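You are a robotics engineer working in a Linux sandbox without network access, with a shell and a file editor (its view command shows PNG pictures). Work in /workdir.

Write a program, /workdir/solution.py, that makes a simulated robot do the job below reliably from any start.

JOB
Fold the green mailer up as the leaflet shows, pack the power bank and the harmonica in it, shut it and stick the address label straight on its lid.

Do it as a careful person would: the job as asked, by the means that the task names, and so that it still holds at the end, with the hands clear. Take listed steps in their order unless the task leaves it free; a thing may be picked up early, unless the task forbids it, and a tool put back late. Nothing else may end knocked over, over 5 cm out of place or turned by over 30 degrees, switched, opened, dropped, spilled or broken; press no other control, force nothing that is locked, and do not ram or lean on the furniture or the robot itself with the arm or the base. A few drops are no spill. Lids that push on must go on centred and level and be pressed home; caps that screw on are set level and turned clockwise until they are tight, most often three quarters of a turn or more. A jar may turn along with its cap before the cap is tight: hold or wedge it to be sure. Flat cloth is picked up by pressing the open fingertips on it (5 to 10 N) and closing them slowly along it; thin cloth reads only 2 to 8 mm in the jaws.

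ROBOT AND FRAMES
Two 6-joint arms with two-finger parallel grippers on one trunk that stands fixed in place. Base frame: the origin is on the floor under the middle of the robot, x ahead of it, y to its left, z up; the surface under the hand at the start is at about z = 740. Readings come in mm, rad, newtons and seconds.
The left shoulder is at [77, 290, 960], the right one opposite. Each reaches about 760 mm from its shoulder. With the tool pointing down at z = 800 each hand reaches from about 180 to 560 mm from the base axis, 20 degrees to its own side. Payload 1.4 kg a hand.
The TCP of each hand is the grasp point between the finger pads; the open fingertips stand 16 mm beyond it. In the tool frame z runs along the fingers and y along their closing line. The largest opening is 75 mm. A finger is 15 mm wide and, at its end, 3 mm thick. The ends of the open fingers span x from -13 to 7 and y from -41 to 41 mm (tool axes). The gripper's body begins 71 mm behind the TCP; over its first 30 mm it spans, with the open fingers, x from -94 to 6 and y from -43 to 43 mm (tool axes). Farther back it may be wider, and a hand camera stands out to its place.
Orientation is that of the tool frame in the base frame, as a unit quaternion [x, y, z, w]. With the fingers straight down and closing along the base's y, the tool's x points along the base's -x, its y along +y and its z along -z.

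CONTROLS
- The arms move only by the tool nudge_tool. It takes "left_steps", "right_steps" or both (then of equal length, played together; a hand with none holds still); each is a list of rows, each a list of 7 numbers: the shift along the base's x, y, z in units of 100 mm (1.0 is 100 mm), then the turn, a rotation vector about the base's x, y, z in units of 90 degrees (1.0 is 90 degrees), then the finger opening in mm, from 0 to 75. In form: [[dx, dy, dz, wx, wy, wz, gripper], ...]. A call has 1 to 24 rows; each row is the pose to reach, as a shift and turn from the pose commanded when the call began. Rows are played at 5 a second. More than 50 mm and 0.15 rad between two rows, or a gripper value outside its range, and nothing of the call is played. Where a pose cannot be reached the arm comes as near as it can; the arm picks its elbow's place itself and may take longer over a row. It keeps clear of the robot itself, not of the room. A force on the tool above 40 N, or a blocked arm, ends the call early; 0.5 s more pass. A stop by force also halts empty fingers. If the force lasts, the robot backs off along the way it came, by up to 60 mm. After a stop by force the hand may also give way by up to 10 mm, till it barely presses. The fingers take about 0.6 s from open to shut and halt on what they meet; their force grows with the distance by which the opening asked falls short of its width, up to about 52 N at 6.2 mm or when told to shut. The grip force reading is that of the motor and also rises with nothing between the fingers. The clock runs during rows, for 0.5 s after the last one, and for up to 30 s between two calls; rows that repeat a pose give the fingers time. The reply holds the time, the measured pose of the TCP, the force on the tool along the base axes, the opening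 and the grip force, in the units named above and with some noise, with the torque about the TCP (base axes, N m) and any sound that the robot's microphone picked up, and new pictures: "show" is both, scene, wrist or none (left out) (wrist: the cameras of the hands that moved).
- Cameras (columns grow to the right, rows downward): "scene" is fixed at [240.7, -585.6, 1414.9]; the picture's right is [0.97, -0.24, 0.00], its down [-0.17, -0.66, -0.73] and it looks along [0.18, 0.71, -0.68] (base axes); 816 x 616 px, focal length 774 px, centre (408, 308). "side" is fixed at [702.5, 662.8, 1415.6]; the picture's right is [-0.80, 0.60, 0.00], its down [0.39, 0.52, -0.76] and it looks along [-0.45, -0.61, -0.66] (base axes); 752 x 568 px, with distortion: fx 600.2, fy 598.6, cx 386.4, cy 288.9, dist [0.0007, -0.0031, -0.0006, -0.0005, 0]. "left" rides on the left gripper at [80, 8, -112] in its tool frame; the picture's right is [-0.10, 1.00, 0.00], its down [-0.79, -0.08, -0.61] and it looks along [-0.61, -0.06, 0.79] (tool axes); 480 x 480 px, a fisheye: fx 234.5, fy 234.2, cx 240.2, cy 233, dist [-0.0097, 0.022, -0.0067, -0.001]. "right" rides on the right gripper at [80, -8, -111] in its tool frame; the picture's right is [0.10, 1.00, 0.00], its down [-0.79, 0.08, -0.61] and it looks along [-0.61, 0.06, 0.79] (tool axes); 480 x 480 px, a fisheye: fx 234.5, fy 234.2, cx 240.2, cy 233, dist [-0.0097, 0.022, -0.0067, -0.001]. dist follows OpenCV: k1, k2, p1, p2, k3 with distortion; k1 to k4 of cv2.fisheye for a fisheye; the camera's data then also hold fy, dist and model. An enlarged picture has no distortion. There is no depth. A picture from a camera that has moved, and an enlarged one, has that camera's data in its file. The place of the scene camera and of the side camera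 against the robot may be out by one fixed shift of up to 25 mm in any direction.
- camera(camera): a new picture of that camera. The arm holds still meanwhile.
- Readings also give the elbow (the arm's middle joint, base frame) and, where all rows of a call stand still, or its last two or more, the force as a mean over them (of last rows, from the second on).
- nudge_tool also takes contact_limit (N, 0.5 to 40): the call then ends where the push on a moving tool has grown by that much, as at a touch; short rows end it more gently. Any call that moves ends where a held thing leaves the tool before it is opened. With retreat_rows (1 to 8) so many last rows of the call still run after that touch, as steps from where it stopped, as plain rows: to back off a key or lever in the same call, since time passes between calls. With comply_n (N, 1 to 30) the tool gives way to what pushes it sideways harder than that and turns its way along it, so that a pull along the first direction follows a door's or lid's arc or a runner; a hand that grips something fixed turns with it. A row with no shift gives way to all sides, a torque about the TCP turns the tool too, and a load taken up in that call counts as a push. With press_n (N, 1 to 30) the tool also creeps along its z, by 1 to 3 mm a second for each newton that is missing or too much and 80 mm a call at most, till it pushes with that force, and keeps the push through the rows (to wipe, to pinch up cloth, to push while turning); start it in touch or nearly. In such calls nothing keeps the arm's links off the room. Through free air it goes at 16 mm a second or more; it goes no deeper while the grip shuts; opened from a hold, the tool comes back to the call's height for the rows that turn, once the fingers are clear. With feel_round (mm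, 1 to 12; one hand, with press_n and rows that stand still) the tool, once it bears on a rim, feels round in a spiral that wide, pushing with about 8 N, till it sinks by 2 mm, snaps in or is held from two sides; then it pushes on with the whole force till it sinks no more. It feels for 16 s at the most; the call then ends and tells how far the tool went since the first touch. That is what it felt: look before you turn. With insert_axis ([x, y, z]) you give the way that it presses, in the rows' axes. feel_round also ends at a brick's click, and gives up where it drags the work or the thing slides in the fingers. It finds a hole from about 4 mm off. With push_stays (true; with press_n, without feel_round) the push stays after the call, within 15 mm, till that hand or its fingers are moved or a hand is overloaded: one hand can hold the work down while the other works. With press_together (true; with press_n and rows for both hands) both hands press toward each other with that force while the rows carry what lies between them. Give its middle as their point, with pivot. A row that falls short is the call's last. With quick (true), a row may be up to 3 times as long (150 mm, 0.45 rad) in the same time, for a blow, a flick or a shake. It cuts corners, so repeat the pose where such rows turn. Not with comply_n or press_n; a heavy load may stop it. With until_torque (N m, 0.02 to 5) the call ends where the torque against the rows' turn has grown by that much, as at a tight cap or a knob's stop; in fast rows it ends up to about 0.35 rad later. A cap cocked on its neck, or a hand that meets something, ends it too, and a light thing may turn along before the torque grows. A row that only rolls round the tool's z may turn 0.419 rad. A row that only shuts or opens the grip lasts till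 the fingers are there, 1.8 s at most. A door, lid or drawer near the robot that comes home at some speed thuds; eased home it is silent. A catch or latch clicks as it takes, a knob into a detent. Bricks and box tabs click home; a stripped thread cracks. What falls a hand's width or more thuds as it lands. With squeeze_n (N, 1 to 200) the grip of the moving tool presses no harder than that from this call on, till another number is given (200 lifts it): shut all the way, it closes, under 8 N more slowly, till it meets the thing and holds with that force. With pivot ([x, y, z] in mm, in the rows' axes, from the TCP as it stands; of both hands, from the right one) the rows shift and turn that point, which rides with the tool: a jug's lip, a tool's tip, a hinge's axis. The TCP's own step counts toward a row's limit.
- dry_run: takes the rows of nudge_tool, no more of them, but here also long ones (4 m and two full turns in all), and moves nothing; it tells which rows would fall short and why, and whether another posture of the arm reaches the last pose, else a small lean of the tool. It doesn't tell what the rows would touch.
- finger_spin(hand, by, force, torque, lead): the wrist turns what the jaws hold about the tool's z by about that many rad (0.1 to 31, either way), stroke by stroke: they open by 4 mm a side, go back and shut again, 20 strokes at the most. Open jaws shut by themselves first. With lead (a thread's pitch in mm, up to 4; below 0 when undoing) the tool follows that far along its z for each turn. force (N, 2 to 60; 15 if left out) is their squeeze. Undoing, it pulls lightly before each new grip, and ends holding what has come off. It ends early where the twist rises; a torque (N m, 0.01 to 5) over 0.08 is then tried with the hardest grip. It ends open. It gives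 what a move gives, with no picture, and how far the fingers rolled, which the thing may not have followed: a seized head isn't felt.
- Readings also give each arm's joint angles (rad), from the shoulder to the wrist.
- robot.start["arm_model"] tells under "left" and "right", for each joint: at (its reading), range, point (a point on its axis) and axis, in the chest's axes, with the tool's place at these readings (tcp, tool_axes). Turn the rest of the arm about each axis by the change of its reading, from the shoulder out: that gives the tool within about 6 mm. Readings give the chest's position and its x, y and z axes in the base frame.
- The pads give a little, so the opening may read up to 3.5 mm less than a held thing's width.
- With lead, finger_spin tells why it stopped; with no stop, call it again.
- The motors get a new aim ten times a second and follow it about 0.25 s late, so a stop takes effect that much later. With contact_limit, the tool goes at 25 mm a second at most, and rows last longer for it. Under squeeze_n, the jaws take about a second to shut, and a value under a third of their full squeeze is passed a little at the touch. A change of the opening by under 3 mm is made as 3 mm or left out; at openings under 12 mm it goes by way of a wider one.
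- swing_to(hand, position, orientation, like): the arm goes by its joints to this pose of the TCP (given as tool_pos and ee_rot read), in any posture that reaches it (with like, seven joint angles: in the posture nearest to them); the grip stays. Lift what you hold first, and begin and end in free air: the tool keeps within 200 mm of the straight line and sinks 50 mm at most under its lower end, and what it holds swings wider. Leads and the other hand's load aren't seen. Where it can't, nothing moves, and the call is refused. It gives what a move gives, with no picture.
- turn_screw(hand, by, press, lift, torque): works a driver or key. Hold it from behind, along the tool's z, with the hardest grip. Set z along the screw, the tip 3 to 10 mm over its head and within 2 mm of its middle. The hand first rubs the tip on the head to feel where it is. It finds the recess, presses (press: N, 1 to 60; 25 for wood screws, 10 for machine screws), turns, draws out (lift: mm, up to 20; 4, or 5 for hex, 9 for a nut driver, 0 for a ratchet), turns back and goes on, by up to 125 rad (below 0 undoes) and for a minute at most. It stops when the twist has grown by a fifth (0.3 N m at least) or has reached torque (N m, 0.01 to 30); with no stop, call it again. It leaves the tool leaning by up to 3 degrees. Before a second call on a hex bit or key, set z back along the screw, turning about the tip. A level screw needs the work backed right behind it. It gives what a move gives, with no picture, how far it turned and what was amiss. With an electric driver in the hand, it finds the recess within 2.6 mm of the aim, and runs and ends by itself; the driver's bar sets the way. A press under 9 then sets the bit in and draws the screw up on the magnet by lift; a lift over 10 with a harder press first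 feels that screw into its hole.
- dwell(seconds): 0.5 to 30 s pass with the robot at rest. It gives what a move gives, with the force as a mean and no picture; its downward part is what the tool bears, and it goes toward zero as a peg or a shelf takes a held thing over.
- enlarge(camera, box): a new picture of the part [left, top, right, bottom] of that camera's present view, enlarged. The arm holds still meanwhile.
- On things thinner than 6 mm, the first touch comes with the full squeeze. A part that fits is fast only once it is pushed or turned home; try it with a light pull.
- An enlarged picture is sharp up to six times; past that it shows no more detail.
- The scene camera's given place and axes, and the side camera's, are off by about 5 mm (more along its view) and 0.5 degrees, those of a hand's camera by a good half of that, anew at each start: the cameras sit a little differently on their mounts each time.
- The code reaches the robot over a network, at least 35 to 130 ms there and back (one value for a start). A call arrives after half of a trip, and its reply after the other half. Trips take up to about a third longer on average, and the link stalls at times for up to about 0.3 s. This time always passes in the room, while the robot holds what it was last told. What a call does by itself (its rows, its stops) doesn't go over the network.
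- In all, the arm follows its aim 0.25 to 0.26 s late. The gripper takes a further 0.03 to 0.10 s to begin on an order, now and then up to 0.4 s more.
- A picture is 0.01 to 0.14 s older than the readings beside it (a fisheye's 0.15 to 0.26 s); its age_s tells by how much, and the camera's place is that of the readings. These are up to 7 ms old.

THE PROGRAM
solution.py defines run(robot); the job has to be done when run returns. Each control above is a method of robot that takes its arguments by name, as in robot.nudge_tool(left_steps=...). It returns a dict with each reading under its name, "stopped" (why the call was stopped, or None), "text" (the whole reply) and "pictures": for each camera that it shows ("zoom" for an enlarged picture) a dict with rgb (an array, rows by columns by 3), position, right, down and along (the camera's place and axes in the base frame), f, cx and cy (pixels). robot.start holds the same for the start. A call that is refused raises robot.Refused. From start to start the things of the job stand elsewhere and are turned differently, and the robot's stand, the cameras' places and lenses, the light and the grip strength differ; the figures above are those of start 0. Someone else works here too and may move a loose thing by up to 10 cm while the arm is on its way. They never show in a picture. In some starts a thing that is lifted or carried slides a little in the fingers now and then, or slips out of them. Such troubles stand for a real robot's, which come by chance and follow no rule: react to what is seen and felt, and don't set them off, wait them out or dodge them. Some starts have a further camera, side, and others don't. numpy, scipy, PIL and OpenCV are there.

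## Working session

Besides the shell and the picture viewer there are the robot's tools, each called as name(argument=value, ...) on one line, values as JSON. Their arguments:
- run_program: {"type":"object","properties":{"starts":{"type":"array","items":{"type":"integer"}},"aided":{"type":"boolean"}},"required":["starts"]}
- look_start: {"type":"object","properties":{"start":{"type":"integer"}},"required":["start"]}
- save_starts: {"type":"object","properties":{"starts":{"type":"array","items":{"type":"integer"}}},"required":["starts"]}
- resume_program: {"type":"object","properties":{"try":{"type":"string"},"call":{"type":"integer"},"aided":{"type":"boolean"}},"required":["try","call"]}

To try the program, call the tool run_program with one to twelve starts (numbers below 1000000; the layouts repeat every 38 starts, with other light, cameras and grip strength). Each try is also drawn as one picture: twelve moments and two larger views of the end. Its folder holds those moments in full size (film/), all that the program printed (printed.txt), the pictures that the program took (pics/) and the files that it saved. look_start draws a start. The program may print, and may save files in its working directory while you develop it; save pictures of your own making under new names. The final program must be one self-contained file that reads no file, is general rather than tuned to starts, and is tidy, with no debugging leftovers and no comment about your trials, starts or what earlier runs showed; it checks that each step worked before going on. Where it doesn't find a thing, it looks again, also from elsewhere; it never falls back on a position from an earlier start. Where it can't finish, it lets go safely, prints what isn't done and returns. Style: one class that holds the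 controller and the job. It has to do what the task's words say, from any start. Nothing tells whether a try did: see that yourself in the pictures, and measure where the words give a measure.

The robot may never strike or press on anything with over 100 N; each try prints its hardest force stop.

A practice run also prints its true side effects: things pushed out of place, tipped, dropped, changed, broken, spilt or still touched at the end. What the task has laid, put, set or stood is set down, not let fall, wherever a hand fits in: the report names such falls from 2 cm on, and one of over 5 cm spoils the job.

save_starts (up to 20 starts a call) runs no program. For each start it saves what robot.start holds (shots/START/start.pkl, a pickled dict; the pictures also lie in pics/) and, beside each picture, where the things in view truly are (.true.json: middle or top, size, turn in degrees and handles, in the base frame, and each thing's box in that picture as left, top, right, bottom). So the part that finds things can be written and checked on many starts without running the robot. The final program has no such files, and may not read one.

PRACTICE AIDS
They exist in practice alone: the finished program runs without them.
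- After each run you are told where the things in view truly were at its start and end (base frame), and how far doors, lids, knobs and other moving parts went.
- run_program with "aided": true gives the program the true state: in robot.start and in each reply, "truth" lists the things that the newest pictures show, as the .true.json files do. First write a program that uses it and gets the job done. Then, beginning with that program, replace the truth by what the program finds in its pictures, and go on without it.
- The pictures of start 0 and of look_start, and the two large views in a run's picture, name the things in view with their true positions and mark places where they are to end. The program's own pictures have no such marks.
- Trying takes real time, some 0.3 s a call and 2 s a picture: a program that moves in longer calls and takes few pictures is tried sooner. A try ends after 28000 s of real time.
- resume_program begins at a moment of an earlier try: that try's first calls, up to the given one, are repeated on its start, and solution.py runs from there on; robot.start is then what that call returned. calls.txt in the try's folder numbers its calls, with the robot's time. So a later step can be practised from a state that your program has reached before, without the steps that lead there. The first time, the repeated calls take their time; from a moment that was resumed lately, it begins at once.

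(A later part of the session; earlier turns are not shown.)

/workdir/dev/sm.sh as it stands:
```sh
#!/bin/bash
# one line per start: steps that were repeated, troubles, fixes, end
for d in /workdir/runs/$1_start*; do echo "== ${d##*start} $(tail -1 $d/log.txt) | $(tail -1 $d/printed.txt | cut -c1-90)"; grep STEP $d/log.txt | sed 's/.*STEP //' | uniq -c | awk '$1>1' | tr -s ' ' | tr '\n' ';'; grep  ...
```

```bash
cd /workdir
bash dev/sm.sh 066 | cut -c1-330
```

```text
== 101 END 284 537.4 | Stopped: could not raise the front wall. Not done: folding its front and back, folding its
 2 lift the back wall; 3 raise the front wall;#22 t48 draw in power bank 90;#233 t447 TROUBLE the left hand cannot reach [631.0  38.0 781.0];#260 t494 TROUBLE a hand met something;
== 103 END 726 1262.9 | The mailer is folded, packed, shut and labelled.

== 108 END 830 1479.8 | The mailer is folded, packed, shut and labelled.

== 77 END 603 1065.6 | Stopped: could not fold the left wing. Not done: shutting the lid, labelling.
 3 fold the left wing;
== 79 END 674 1203.0 | Stopped: could not fold the left wing. Not done: shutting the lid, labelling.
 3 fold the left wing;
== 81 END 751 1332.6 | The mailer is folded, packed, shut and labelled.

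== 82 END 252 473.4 | Stopped: could not raise the front wall. Not done: folding its front and back, folding its
 3 raise the front wall;#204 t386 TROUBLE a hand met something;#228 t430 TROUBLE a hand met something;
== 84 END 774 1367.4 | Stopped: could not crease the lid. Not done: shutting the lid, labelling.
 3 latch the right side; 3 crease the lid;
== 86 END 623 1109.6 | Stopped: could not latch the right side. Not done: folding its sides, packing, shutting th
 2 turn the left back ear in; 3 latch the right side;#311 t568 TROUBLE a hand met something;#497 t888 TROUBLE a hand met something;#549 t978 TROUBLE a hand met something;#599 t1068 TROUBLE a hand met something;
== 87 END 233 422.1 | Stopped: the power bank cannot be taken. Not done: placing the flat mailer, folding its fr
#65 t122 TROUBLE the power bank cannot be taken;#145 t264 TROUBLE the power bank cannot be taken;#223 t405 TROUBLE the power bank cannot be taken;
== 90 END 811 1431.7 | The mailer is folded, packed, shut and labelled.
#67 t130 TROUBLE a hand met something;
== 95 END 246 453.6 | Stopped: could not raise the front wall. Not done: folding its front and back, folding its
 3 raise the front wall;#195 t367 TROUBLE the left hand cannot reach [627.0  54.0 771.0];#222 t412 TROUBLE a hand met something;
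```

```bash
cd /workdir; ls dev; wc -l dev/core.py dev/job.py; bash dev/sm.sh 066 | tail -80
```

```text
__pycache__
c1.py
c2.py
c3.py
c4.py
c5.py
cam.py
core.py
core_v8.py
core_v9.py
devrun.py
devtools.py
ed.py
fits005.pkl
fits007.pkl
flat.py
job.py
job_v7.py
job_v8.py
job_v9.py
kin.py
l1.py
l2.py
l3.py
lay.py
leaf.py
m1.py
m2.py
mock.py
mont.py
o1.py
o2.py
opt.py
p1.py
p2.py
p3.py
pv.py
s1.py
s2.py
s3.py
s4.py
s5.py
s6.py
s7.py
s8.py
sm.sh
summ.py
t1.py
t10.py
t11.py
t12.py
t13.py
t2.py
t20.py
t21.py
t3.py
t4.py
t5.py
t6.py
t7.py
t8.py
t9.py
v1.py
v2.py
v3.py
   887 dev/core.py
  1226 dev/job.py
  2113 total
== 101 END 284 537.4 | Stopped: could not raise the front wall. Not done: folding its front and back, folding its
 2 lift the back wall; 3 raise the front wall;#22 t48 draw in power bank 90;#233 t447 TROUBLE the left hand cannot reach [631.0  38.0 781.0];#260 t494 TROUBLE a hand met something;
== 103 END 726 1262.9 | The mailer is folded, packed, shut and labelled.

== 108 END 830 1479.8 | The mailer is folded, packed, shut and labelled.

== 77 END 603 1065.6 | Stopped: could not fold the left wing. Not done: shutting the lid, labelling.
 3 fold the left wing;
== 79 END 674 1203.0 | Stopped: could not fold the left wing. Not done: shutting the lid, labelling.
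 3 fold the left wing;
== 81 END 751 1332.6 | The mailer is folded, packed, shut and labelled.

== 82 END 252 473.4 | Stopped: could not raise the front wall. Not done: folding its front and back, folding its
 3 raise the front wall;#204 t386 TROUBLE a hand met something;#228 t430 TROUBLE a hand met something;
== 84 END 774 1367.4 | Stopped: could not crease the lid. Not done: shutting the lid, labelling.
 3 latch the right side; 3 crease the lid;
== 86 END 623 1109.6 | Stopped: could not latch the right side. Not done: folding its sides, packing, shutting th
 2 turn the left back ear in; 3 latch the right side;#311 t568 TROUBLE a hand met something;#497 t888 TROUBLE a hand met something;#549 t978 TROUBLE a hand met something;#599 t1068 TROUBLE a hand met something;
== 87 END 233 422.1 | Stopped: the power bank cannot be taken. Not done: placing the flat mailer, folding its fr
#65 t122 TROUBLE the power bank cannot be taken;#145 t264 TROUBLE the power bank cannot be taken;#223 t405 TROUBLE the power bank cannot be taken;
== 90 END 811 1431.7 | The mailer is folded, packed, shut and labelled.
#67 t130 TROUBLE a hand met something;
== 95 END 246 453.6 | Stopped: could not raise the front wall. Not done: folding its front and back, folding its
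 3 raise the front wall;#195 t367 TROUBLE the left hand cannot reach [627.0  54.0 771.0];#222 t412 TROUBLE a hand met something;
```

```bash
cd /workdir; sed -n 1,420p dev/job.py
```

```text
from core import *
import contextlib

WIDTH = {"power bank": 46, "harmonica": 28}
# Where each thing is laid in the mailer (x, y, heading), and how far the hand leans for it.
PACKING = {"power bank": (-45, 3, -90, 27), "harmonica": (36, 0, -135, 32)}
# Where a fingertip pins the mailer down, as for the right hand: the point and the hand's attitude.
PINS = {"middle": ((15, 2), (-15, 16, -12)), "base": ((45, 32), (-25, 28, -10)), "flap": ((195, 0), (-90, 20, -10))}
READY = ((235, -40, 140), -80, 15, -15)
# The point about which the flat blank turns in the least room.
PIVOT = np.array([0.0, 46.0])
# The room that each stage needs when the right hand does it: left, right, near, far and lowest height, in the mailer's frame.
ROOM = {
    "back": [(-226, 226, -60, 60, 0), (-156, 156, -118, 210, 0), (-90, 90, 210, 286, 0), (156, 275, 95, 225, 0),
             (150, 290, 225, 270, 20), (230, 320, -10, 270, 42), (320, 355, 110, 180, 72)],
    "walls": [(-226, 226, -60, 60, 0), (-160, 160, -118, 170, 0), (-226, 226, 60, 130, 14), (-285, 285, -110, 185, 32),
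              (150, 265, 185, 250, 80), (-142, 142, 170, 240, 100)],
    "side": [(-226, 226, -60, 60, 0), (226, 272, -40, 10, 0), (272, 355, -40, 68, 22), (275, 345, -140, -105, 70),
             (-142, 142, 60, 200, 120)],
    "lid": [(-105, 105, -60, 60, 0), (-280, 280, -75, 70, 62), (-142, 142, 60, 200, 120)],
}


def rest_after(most):
    """The angle to which a crease springs back from the furthest that it has been folded."""
    return max(0.0, 0.6 * (most - 13))


def wrapped(angle):
    return (angle + 180) % 360 - 180


def between(angle, table):
    """Interpolates the rows (angle, values...) of a table."""
    table = np.array(table, float)
    return np.array([np.interp(angle, table[:, 0], column) for column in table[:, 1:].T])


class Job(MailerJob):

    def prepare(self):
        self.most = dict.fromkeys(NAMES, 0.0)
        self.load = dict.fromkeys(HANDS, 0.0)
        self.views, self.places, self.holder, self.carried = [], {}, (None, None), {}
        self.boxed, self.home, self.seen, self.latched = False, None, self.state.copy(), dict.fromkeys(HANDS, 0)

    # ---- touching the mailer

    def at(self, hand, point, heading, lean_x=0.0, lean_y=0.0):
        """A fingertip pose given in the mailer's frame as for the right hand, and mirrored for the left."""
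        side = SIDE[hand]
        return self.box() @ hold_at(np.multiply(point, [side, 1, 1]), heading if side > 0 else -180 - heading,
                                    side * lean_x, lean_y)

    def toward(self, hand, vector):
        return self.box()[:3, :3] @ np.multiply(vector, [SIDE[hand], 1, 1])

    def local(self, hand, point=None):
        point = self.tip(hand)[:3, 3] if point is None else point
        return apply(inverse(self.box()), point) * [SIDE[hand], 1, 1]

    def folded(self, angles):
        state = self.state.copy()
        for name, angle in angles.items():
            state[FOLD_AT[name]] = angle
        return self.panel_frames(state)

    def creased(self, name, angle):
        self.most[name] = max(self.most[name], angle)
        self.state[FOLD_AT[name]] = rest_after(self.most[name])

    def ready(self, hand):
        """Takes the hand up and out to its side of the mailer."""
        self.move(hand, self.at(hand, *READY), opening=0, step=35, rest=3)

    def press(self, hand, pose, force):
        """Sets the shut fingers down at a pose and bears on it."""
        self.move(hand, frame(UP * 8) @ pose, opening=0, step=15)
        self.settle(hand, 1.5)
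        self.play({hand: self.track(hand, [pose], 3, push=-2 * UP) + [(pose, 0, -f * UP) for f in (4, force / 2, force)]}, False)
        self.load[hand] = force

    def ease(self, hand, *poses, step=12):
        """Takes the push off the hand where it is, then goes on through the poses."""
        here = self.goal[hand] = self.tip(hand)
        rows = [(here, self.grip[hand], -self.load[hand] * share * UP) for share in (0.5, 0.15, 0)]
        self.load[hand] = 0
        self.play({hand: rows + self.track(hand, poses, step)}, False)

    def hold(self, hand, point, attitude, force=18, over=75, height=CARD):
        pose = self.at(hand, (*point, height), *attitude)
        self.move(hand, frame(UP * over) @ pose, opening=0)
        self.press(hand, pose, force)

    def let_go(self, hand, over=75):
        self.ease(hand, frame(UP * 15) @ self.tip(hand), frame(UP * over) @ self.goal[hand])
        self.ready(hand)

    def lift(self, hand, edge, y, radius, attitude, angle, radial=6.0):
        """Raises a flap that lies on the table by the friction of the fingertips on its outer edge."""
        def pose(x, z, t=0):
            return self.at(hand, (x, y, z), *between(t, attitude))

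        edge += 2.5
        self.move(hand, pose(edge + 6, 50), opening=0)
        self.move(hand, pose(edge + 6, 10), step=15)
        self.settle(hand, 1.5)
        self.move(hand, pose(edge + 6, 0), step=3, push=-4 * UP, rest=0)
        self.play({hand: [(pose(edge + 4 * (1 - k), 0), 0, self.toward(hand, [-radial * k, 0, -5]))
                          for k in (0.15, 0.3, 0.5, 0.75, 1)]}, False)
        pivot = self.local(hand) - [radius, 0, 0]
        self.trace("loaded", hand, self.local(hand))
        reached, along = 0.0, 1.5
        for _ in range(25):
            rows = []
            for t in np.minimum(reached + np.array([2, 4, 7, 10]), angle + 3):
                c, s = np.cos(t * DEG), np.sin(t * DEG)
                rows.append((pose(pivot[0] + radius * c, pivot[2] + radius * s, t), 0,
                             self.toward(hand, [-radial * c - along * s, 0, along * c - radial * s])))
            self.play({hand: rows}, False, rest=0)
            arm = self.local(hand) - pivot
            before, reached = reached, np.arctan2(arm[2], arm[0]) / DEG
            self.trace("", hand, arm, reached, along)
            if np.hypot(arm[0], arm[2]) < radius - 10 or reached > angle - 3:
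                break
            along += 0.7 * np.clip((7 - (reached - before)) / 5, -1, 1)
        x, _, z = self.local(hand)
        self.ease(hand, pose(x + 14, z + 3, reached), pose(x + 30, z + 15, reached), step=7)
        return reached

    def finger_pose(self, hand, point, attitude, opening, roll=0.0):
        """The hand's pose that puts the end of its lower finger's pad at a point."""
        pose = self.at(hand, point, *attitude)
        pose[:3, :3] = turn(self.box()[:3, 0] * roll * DEG) @ pose[:3, :3]
        return pose @ frame([0, opening / 2 * np.sign(pose[2, 1]), 0])

    def finger(self, hand):
        """Where the end of the lower finger's pad is."""
        tip = self.tip(hand)
        return self.local(hand, apply(tip, [0, -self.grip[hand] / 2 * np.sign(tip[2, 1]), 0]))

    def drive(self, hand, row, values, push, most, chunk=4):
        """Follows rows (pose, opening, way, side push), pushing along the way as hard as it takes to keep up."""
        parts = np.array_split(values, max(1, len(values) // chunk))
        for part in parts:
            rows = [row(value) for value in part]
            for _ in range(5):
                self.play({hand: [(pose, opening, way * push + side) for pose, opening, way, side in rows]}, False, rest=0)
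                behind = (rows[-1][0][:3, 3] - self.tip(hand)[:3, 3]) @ rows[-1][2]
                self.trace("", hand, part[-1], behind, push)
                if push >= most or behind < 2 and part is parts[-1]:
                    break
                push, rows = np.clip(push + 0.18 * behind, 0, most), rows[-1:]
                if behind < 6 and part is not parts[-1]:
                    break
        return push, behind

    def release(self, hand, row, values, push):
        """Goes back along such rows, easing the push off."""
        shares = np.clip(np.linspace(0.8, -0.3, len(values)), 0, 1)
        self.play({hand: [(pose, opening, (way * push + side) * share)
                          for (pose, opening, way, side), share in zip(map(row, values), shares)]}, False, rest=0)

    def sweep(self, hand, name, on, path, last, push, most, clear, enter=None, leave=None, wait=0):
        """Folds a crease to an angle by pushing on the outside of a panel, and lets it spring back."""
        _, point, axis, _, _ = PANELS[name]

        def row(angle, beside=None, back=0.0):
            frames = self.folded({name: angle})
            x, y, off, *attitude = between(angle, path)
            place = apply(frames[on], [(beside or x) * SIDE[hand], y, -off])
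            way = np.cross(frames[name][:3, :3] @ axis, place - apply(frames[name], point))
            pose = self.at(hand, self.local(hand, place), *attitude) @ frame([0, 0, -back])
            pose[2, 3] = max(pose[2, 3], TABLE + 5)
            return pose, 0, unit(way), 0

        first = self.fold(name) - clear
        self.move(hand, frame(UP * 70) @ row(first, enter, 10)[0], opening=0)
        self.move(hand, row(first, enter)[0], row(first)[0], step=10, free=False, rest=0)
        push, behind = self.drive(hand, row, np.linspace(first, last, int((last - first) / 4))[1:], push, most)
        if wait:
            self.robot.dwell(seconds=wait)
        self.trace("swept", hand, push, behind)
        self.creased(name, last - 3)
        first = self.fold(name) - clear
        self.release(hand, row, np.linspace(last, first, 12), push)
        self.move(hand, row(first, leave)[0], row(first, leave, 60)[0], step=15, free=False)

    # ---- finding things

    def above(self, hand, x, y, z, heading, lean_x=0.0, lean_y=0.0):
        """A fingertip pose given in the base frame as for the left hand, and mirrored for the right."""
        side = -SIDE[hand]
        return hold_at((x, side * y, z), side * heading, lean_x, side * lean_y)

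    def park(self, hand):
        self.move(hand, self.above(hand, 290, 340, 950, 180), step=40, rest=3)

    def upright(self, hand, point):
        """The pose in which a hand most easily points down at a place."""
        out = np.subtract(point[:2], self.model[hand]["point"][0, :2])
        lean = -unit(out) * np.interp(np.linalg.norm(out), [340, 620], [0, 30]) + [np.interp(point[0], [235, 330], [24, 0]), 0]
        return hold_at(point, 180 + 0.5 * np.arctan2(out[1], out[0]) / DEG, *lean)

    def loosen(self, shift, angle, folds=()):
        """Lets the estimate allow for the mailer's having moved, and for its folds' having changed."""
        self.spread[BOX_AT, BOX_AT] += np.diag([shift, shift, angle]) ** 2
        for name, change in dict(folds).items():
            self.spread[FOLD_AT[name], FOLD_AT[name]] += change ** 2

    def find_blank(self, view):
        """Seeks the flat blank anywhere in a picture and fits the estimate to it."""
        share, place = self.match_blank(view)
        if share < 0.45:
            return False
        place[2] = self.state[58] + wrapped(place[2] - self.state[58])
        if not self.views or np.linalg.norm((place - self.state[BOX_AT]) * [1, 1, 4]) > (45 if len(self.views) > 4 else 110):
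            self.state[BOX_AT] = place
            self.loosen(30, 8)
        guess = self.state.copy()
        guess[BOX_AT] = place
        found = self.absorb(view, (14, 10, 7, 5, 3, 2.5, 2.5), guess) > 40
        if found:
            self.views.append(view)
        return found

    def survey(self):
        """Looks over the table with both hands."""
        for hand in HANDS:
            self.swing(hand, self.above(hand, 290, 340, 950, 180))
        views = []
        for hand in HANDS:
            for pose in ((340, 90, 930, 175, 0, 0), (380, 50, 890, 95, -25, 12), (390, 330, 900, 255, -25, -8), (300, 450, 910, 190, -5, -14)):
                self.move(hand, self.above(hand, *pose), opening=75, step=35, rest=2)
                views.append(self.look(hand))
                self.find_blank(views[-1])
            self.park(hand)
        if len({view["hand"] for view in self.views}) < 2:
            raise Unfinished("the flat mailer is not in sight")
        self.chart(views)

    def calibrate(self):
        """Looks at the flat blank from close by and in many postures, to learn the arms' errors."""
        for hand in HANDS:
            for point, *attitude in (((-40, 10, 130), -80, 0, 0), ((40, 70, 60), -20, 10, -20), ((-20, 10, 55), -110, 25, -10),
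                                     ((70, -30, 60), 0, 0, 5), ((20, 120, 60), -60, 10, -30), ((120, 70, 90), -90, 50, 0), READY):
                with contextlib.suppress(Unfinished):
                    self.move(hand, self.at(hand, point, *attitude), opening=0, step=35, rest=3)
                    view = self.look(hand)
                    if self.absorb(view, (10, 6, 3, 2.5)) < 25:
                        self.find_blank(view)

    def chart(self, views):
        """Finds the table's top, the leaflet, the label on its feeder and the things to pack."""
        self.table_colour = {hand: self.learn_table([view for view in self.views if view["hand"] == hand]) for hand in HANDS}
        table, white = (self.evidence(views, kind, TABLE) for kind in ("table", "white"))
        blank = distance_from(drawn([laid(outline, self.state[BOX_AT]) for outline in BLANK]))
        top = drawn([best_rectangle(np.where(blank < 8, 0, table), laid(PIVOT, self.state[BOX_AT]))])
        self.table = distance_from(1 - top) - distance_from(top)
        layers = [(table, [rectangle(-215, 215, -24, -4)], []), ((white - table) / 2, [rectangle(-210, 210, 4, 36)], []),
                  (table, [rectangle(x, x + 24, -12, 8) for x in (-249, 225)], [])]
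        score, leaflet = best_place(layers, range(-180, 1, 2), (self.table > 40) & (blank > 10))
        self.trace("leaflet", None, score, leaflet)
        self.behind = np.zeros_like(top)
        if score > 0.3:
            self.behind = drawn([laid(rectangle(-222, 222, 0, 400), leaflet)])
            leaning = placed(leaflet) @ frame(axes=turn(np.array([62 * DEG, 0, 0]))) @ frame([0, 140, -40])
            self.obstacles["leaflet"] = (leaning, np.array([224, 180, 44.0]))
        for name in ("label", *ITEMS):
            if not self.spot(name, views):
                self.search(name)
        self.obstacles["feeder"] = (placed(self.places["label"]) @ frame([0, 29, 30]), np.array([68, 78, 53.0]))

    def footprint(self, name, margin=0.0):
        outline = rectangle(-60 - margin, 60 + margin, -20 - margin, 100 + margin) if name == "label" else self.outline(name, margin + 3)
        return laid(outline, self.places[name])

    def spot(self, name, views):
        """Seeks a thing in some pictures, and tells whether it is found."""
        taken = self.behind | drawn([self.footprint(other, 10) for other in self.places if other != name])
        score, place = self.match_thing(name, views, (self.table > 10) & (taken == 0))
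        self.trace(name, None, score, place)
        if score > 0.4:
            self.places[name] = place
        return score > 0.4

    def search(self, name):
        """Looks for a thing from one place after another."""
        for hand in HANDS[::-1] if name == "label" else HANDS:
            aside = -SIDE[hand] * self.state[57] + 270
            for x, y, heading in ((340, 0, 180), (470, 30, 185), (280, 170, 215), (200, 280, 240), (400, 190, 200)):
                pose = self.upright(hand, self.above(hand, x, max(aside, 240) + y, 930, 0)[:3, 3])
                if self.ease_of(hand, pose, 75) > 0:
                    self.move(hand, pose, opening=75, rest=2)
                    if self.spot(name, [self.look(hand)]):
                        return
            self.park(hand)
        raise Unfinished(f"the {name} is not in sight")

    def sight(self, hand, name):
        """Measures a thing's place from where the hand is, and tells how far off it was (None: it isn't there)."""
        view, before = self.look(hand), self.places[name]
        place = self.fit_thing(name, view, before)
        if place is None and self.spot(name, [view]):
            place = self.fit_thing(name, view, self.places[name])
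        if place is None:
            return None
        self.places[name] = place
        return np.linalg.norm([*(place - before)[:2], wrapped(2 * (place[2] - before[2])) / 2])

    # ---- making room

    def ease_of(self, hand, pose, opening):
        """How much room the arm has in a pose, to its joints' ends (degrees) and to the things around."""
        q, miss = self.motors_for(hand, pose, self.joints[hand])
        limits, balls = self.model[hand]["range"], self.arm_balls(hand, q, opening)
        gap = min(block_gaps(block, balls)[0].min() for block in self.blocks(hand))
        return min((q - limits[:, 0]).min() / DEG - 1, (limits[:, 1] - q).min() / DEG - 1, q[2] / DEG - 50, gap) - max(miss - 1, 0)

    def site(self, stage, hand, x, before):
        """The best place for the mailer in a stage that a hand does, its cost, and the table that the stage takes up."""
        zones = [(rectangle(*zone[:4]) * [SIDE[hand], 1], zone[4]) for zone in ROOM[stage]]
        points = np.array([(*(a + s * (b - a)), z) for outline, z in zones for a, b in zip(outline, np.roll(outline, 1, 0))
                           for s in np.arange(0, 1, 40 / max(np.linalg.norm(b - a), 40))])
        places = np.stack(np.meshgrid(x + np.arange(-40, 81, 10), np.arange(-220, 181, 10), np.arange(-102, -77, 3)), -1).reshape(-1, 3)
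        flat = laid(points[:, :2], places)
        balls = np.c_[flat.reshape(-1, 2), np.tile(points[:, 2] + TABLE, len(places)), np.zeros(flat[..., 0].size)]
        cost = shortfall(places[:, 0], x, 16) + ((places[:, 0] - x) / 50) ** 2 + (places[:, 1] / 110) ** 2 + (places[:, 1] / 165) ** 8
        cost += ((places[:, 2] + 90) / 7) ** 2 + (((places - before)[:, :2] / 160) ** 2).sum(1)
        for block in self.obstacles.values():
            cost += shortfall(block_gaps(block, balls)[0].reshape(len(places), -1).min(1), 10, 6)
        cost += shortfall(on_map(self.table, laid(rectangle(-215, 215, -60, 60), places)).min(1), 10, 8)
        best = cost.argmin()
        return places[best].astype(float), cost[best], drawn([laid(outline, places[best]) for outline, z in zones if z < 30])

    def plan(self):
        """Chooses where each stage is done, and the hand that starts the back wall."""
        self.sites = {}
        self.sites["walls"], cost, self.needed = self.site("walls", "right", 400, [400, 0, 0])
        choices = {hand: self.site("back", hand, 345, self.sites["walls"]) for hand in HANDS}
        self.first = min(HANDS, key=lambda hand: choices[hand][1] + 2 * (hand == "right"))
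        self.sites["back"], self.needed = choices[self.first][0], self.needed | choices[self.first][2]
        costs, before = [cost, choices[self.first][1]], self.sites["walls"]
        for hand in HANDS:
            self.sites[hand], cost, taken = self.site("side", hand, 395, before)
            before, self.needed = self.sites[hand], self.needed | taken
            costs.append(cost)
        self.sites["lid"], cost, _ = self.site("lid", "right", 390, before)
        self.trace("plan", None, self.first, *self.sites.values(), costs + [cost])

    def route(self, goal):
        """Places, in small steps, by which the flat blank gets to a goal without touching anything."""
        def path(shift, spin, wait, shares):
            centres = ends[0] + np.outer(shares, ends[1] - ends[0]) + np.outer(np.minimum(4 * np.minimum(shares, 1 - shares), 1), shift)
            yaws = here[2] + spin * np.clip((shares - wait) / (1 - 2 * wait), 0, 1)
            return np.c_[laid(-PIVOT, np.c_[centres, yaws]), yaws]

        def cost(choice):
            places = path(*choice, np.linspace(0, 1, 25)[1:])
            points, centres = laid(rim, places), laid(PIVOT, places)
            return (shortfall(on_map(room, points).min(1), 22, 6) + 0.3 * (on_map(items, points).min(1) < 15)
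                    + shortfall(on_map(self.table, points).min(1), 0, 50) + shortfall(points[..., 0].min(1), 110, 15)
                    + shortfall(centres[:, 0], 340, 40) + shortfall(-centres[:, 0], -480, 40) + (centres[:, 1] / 300) ** 2
                    ).mean() + np.linalg.norm(choice[0]) / 200 + abs(choice[1]) / 90 + choice[2] / 5

        here = self.state[BOX_AT]
        ends, spin = laid(PIVOT, [here, goal]), wrapped(goal[2] - here[2])
        rim = np.array([a + s * (b - a) for outline in BLANK for a, b in zip(outline, np.roll(outline, 1, 0)) for s in (0, 0.5)])
        blocked = self.behind | drawn([self.footprint("label")])
        room, items = distance_from(blocked) - distance_from(1 - blocked), distance_from(drawn(map(self.footprint, ITEMS)))
        size = min((np.linalg.norm(ends[1] - ends[0]) + 4 * abs(spin)) / 250, 1) ** 2
        best = min((((x * size, y * size), angle, wait) for x in range(-120, 121, 30) for y in range(-180, 181, 30)
                    for angle in (spin, spin - 360 * np.sign(spin)) for wait in (0, 0.25)), key=cost)
        length = np.linalg.norm(ends[1] - ends[0]) + 4 * np.linalg.norm(best[0]) + 3 * abs(best[1]) / (1 - 2 * best[2])
        self.trace("route", None, best[0], best[1], best[2], cost(best))
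        return path(*best, np.linspace(0, 1, int(length / 9) + 3))

    def touch_points(self, path, points):
        """Two of some points on the mailer by which the hands can lead it along a path, and how awkward they are."""
        world = laid(points, path[np.linspace(0, len(path) - 1, 6).astype(int)])
        room = distance_from(self.behind) + 35, distance_from(drawn([self.footprint("label")]))
        cost = (shortfall(world[..., 0], 260, 15) + shortfall(on_map(self.table, world), 20, 5)
                + shortfall(on_map(np.minimum(*room), world), 85, 12))
        left, right = ((cost + shortfall(-np.linalg.norm(world - self.model[hand]["point"][0, :2], axis=-1), -500, 25)).max(0) for hand in HANDS)
        cost = left[:, None] + right + shortfall((world[:, :, None, 1] - world[:, None, :, 1]).min(0), 170, 12)
        cost += shortfall(np.linalg.norm(points[:, None] - points, axis=-1), 290, 130) + (((points[:, None] + points) / 300) ** 2).sum(-1) / 2
        return dict(zip(HANDS, points[list(np.unravel_index(cost.argmin(), cost.shape))])), cost.min()

    def slide(self, path, points, height=CARD, force=7.0):
        """Slides the mailer along a path under one fingertip of each hand."""
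        places = {hand: np.c_[laid(points[hand], path), np.full(len(path), TABLE + height)] for hand in HANDS}
        poses, pulls = {hand: [self.upright(hand, place) for place in places[hand]] for hand in HANDS}, {}
        for hand in HANDS:
            self.move(hand, frame(UP * 120) @ poses[hand][0], frame(UP * 30) @ poses[hand][0], opening=0, step=35)
        for hand in HANDS:
            self.press(hand, poses[hand][0], force)
            poses[hand] = frame((self.tip(hand)[:3, 3] - places[hand][0]) * [1, 1, 0]) @ poses[hand]
            pulls[hand] = 0.33 * force * unit(np.gradient(places[hand], axis=0))
        for _ in range(5):
            self.play({hand: [(pose, 0, pull - force * UP) for pose, pull in zip(poses[hand], pulls[hand])] for hand in HANDS}, False)
            misses = {hand: (poses[hand][-1] - self.tip(hand))[:3, 3] * [1, 1, 0] for hand in HANDS}
            self.trace("slid", "left", *misses.values())
            if np.linalg.norm(list(misses.values()), axis=1).max() < 3:
                break
            for hand in HANDS:
                poses[hand], pulls[hand] = poses[hand][-1:], [np.clip(pulls[hand][-1] + 0.15 * misses[hand], -0.6 * force, 0.6 * force)]
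        self.play({hand: [(self.tip(hand), 0, -force * share * UP) for share in (1, 0.5, 0)]
                   + [(frame(UP * z) @ self.tip(hand), 0, None) for z in (5, 15)] for hand in HANDS}, False)
        self.load = dict.fromkeys(HANDS, 0.0)
        self.state[BOX_AT] = path[-1]
        self.loosen(12, 5)

    def bring(self):
        """Makes room, and brings the flat blank to where the folding starts."""
        goal = self.sites["back"]
        points = np.stack(np.meshgrid(np.arange(-210, 211, 15), np.arange(-105, 271, 15)), -1).reshape(-1, 2)
        points = points[np.all([np.any([inside(outline, points + step) for outline in BLANK], 0)
                                for step in rectangle(-12, 12, -12, 12)], 0) & (abs(abs(points[:, 0]) - 97) > 12)]
        for slack in (12, 12, 12, 14, 16, 18, 20, 23, 26, 30):
            path = self.route(goal)
```

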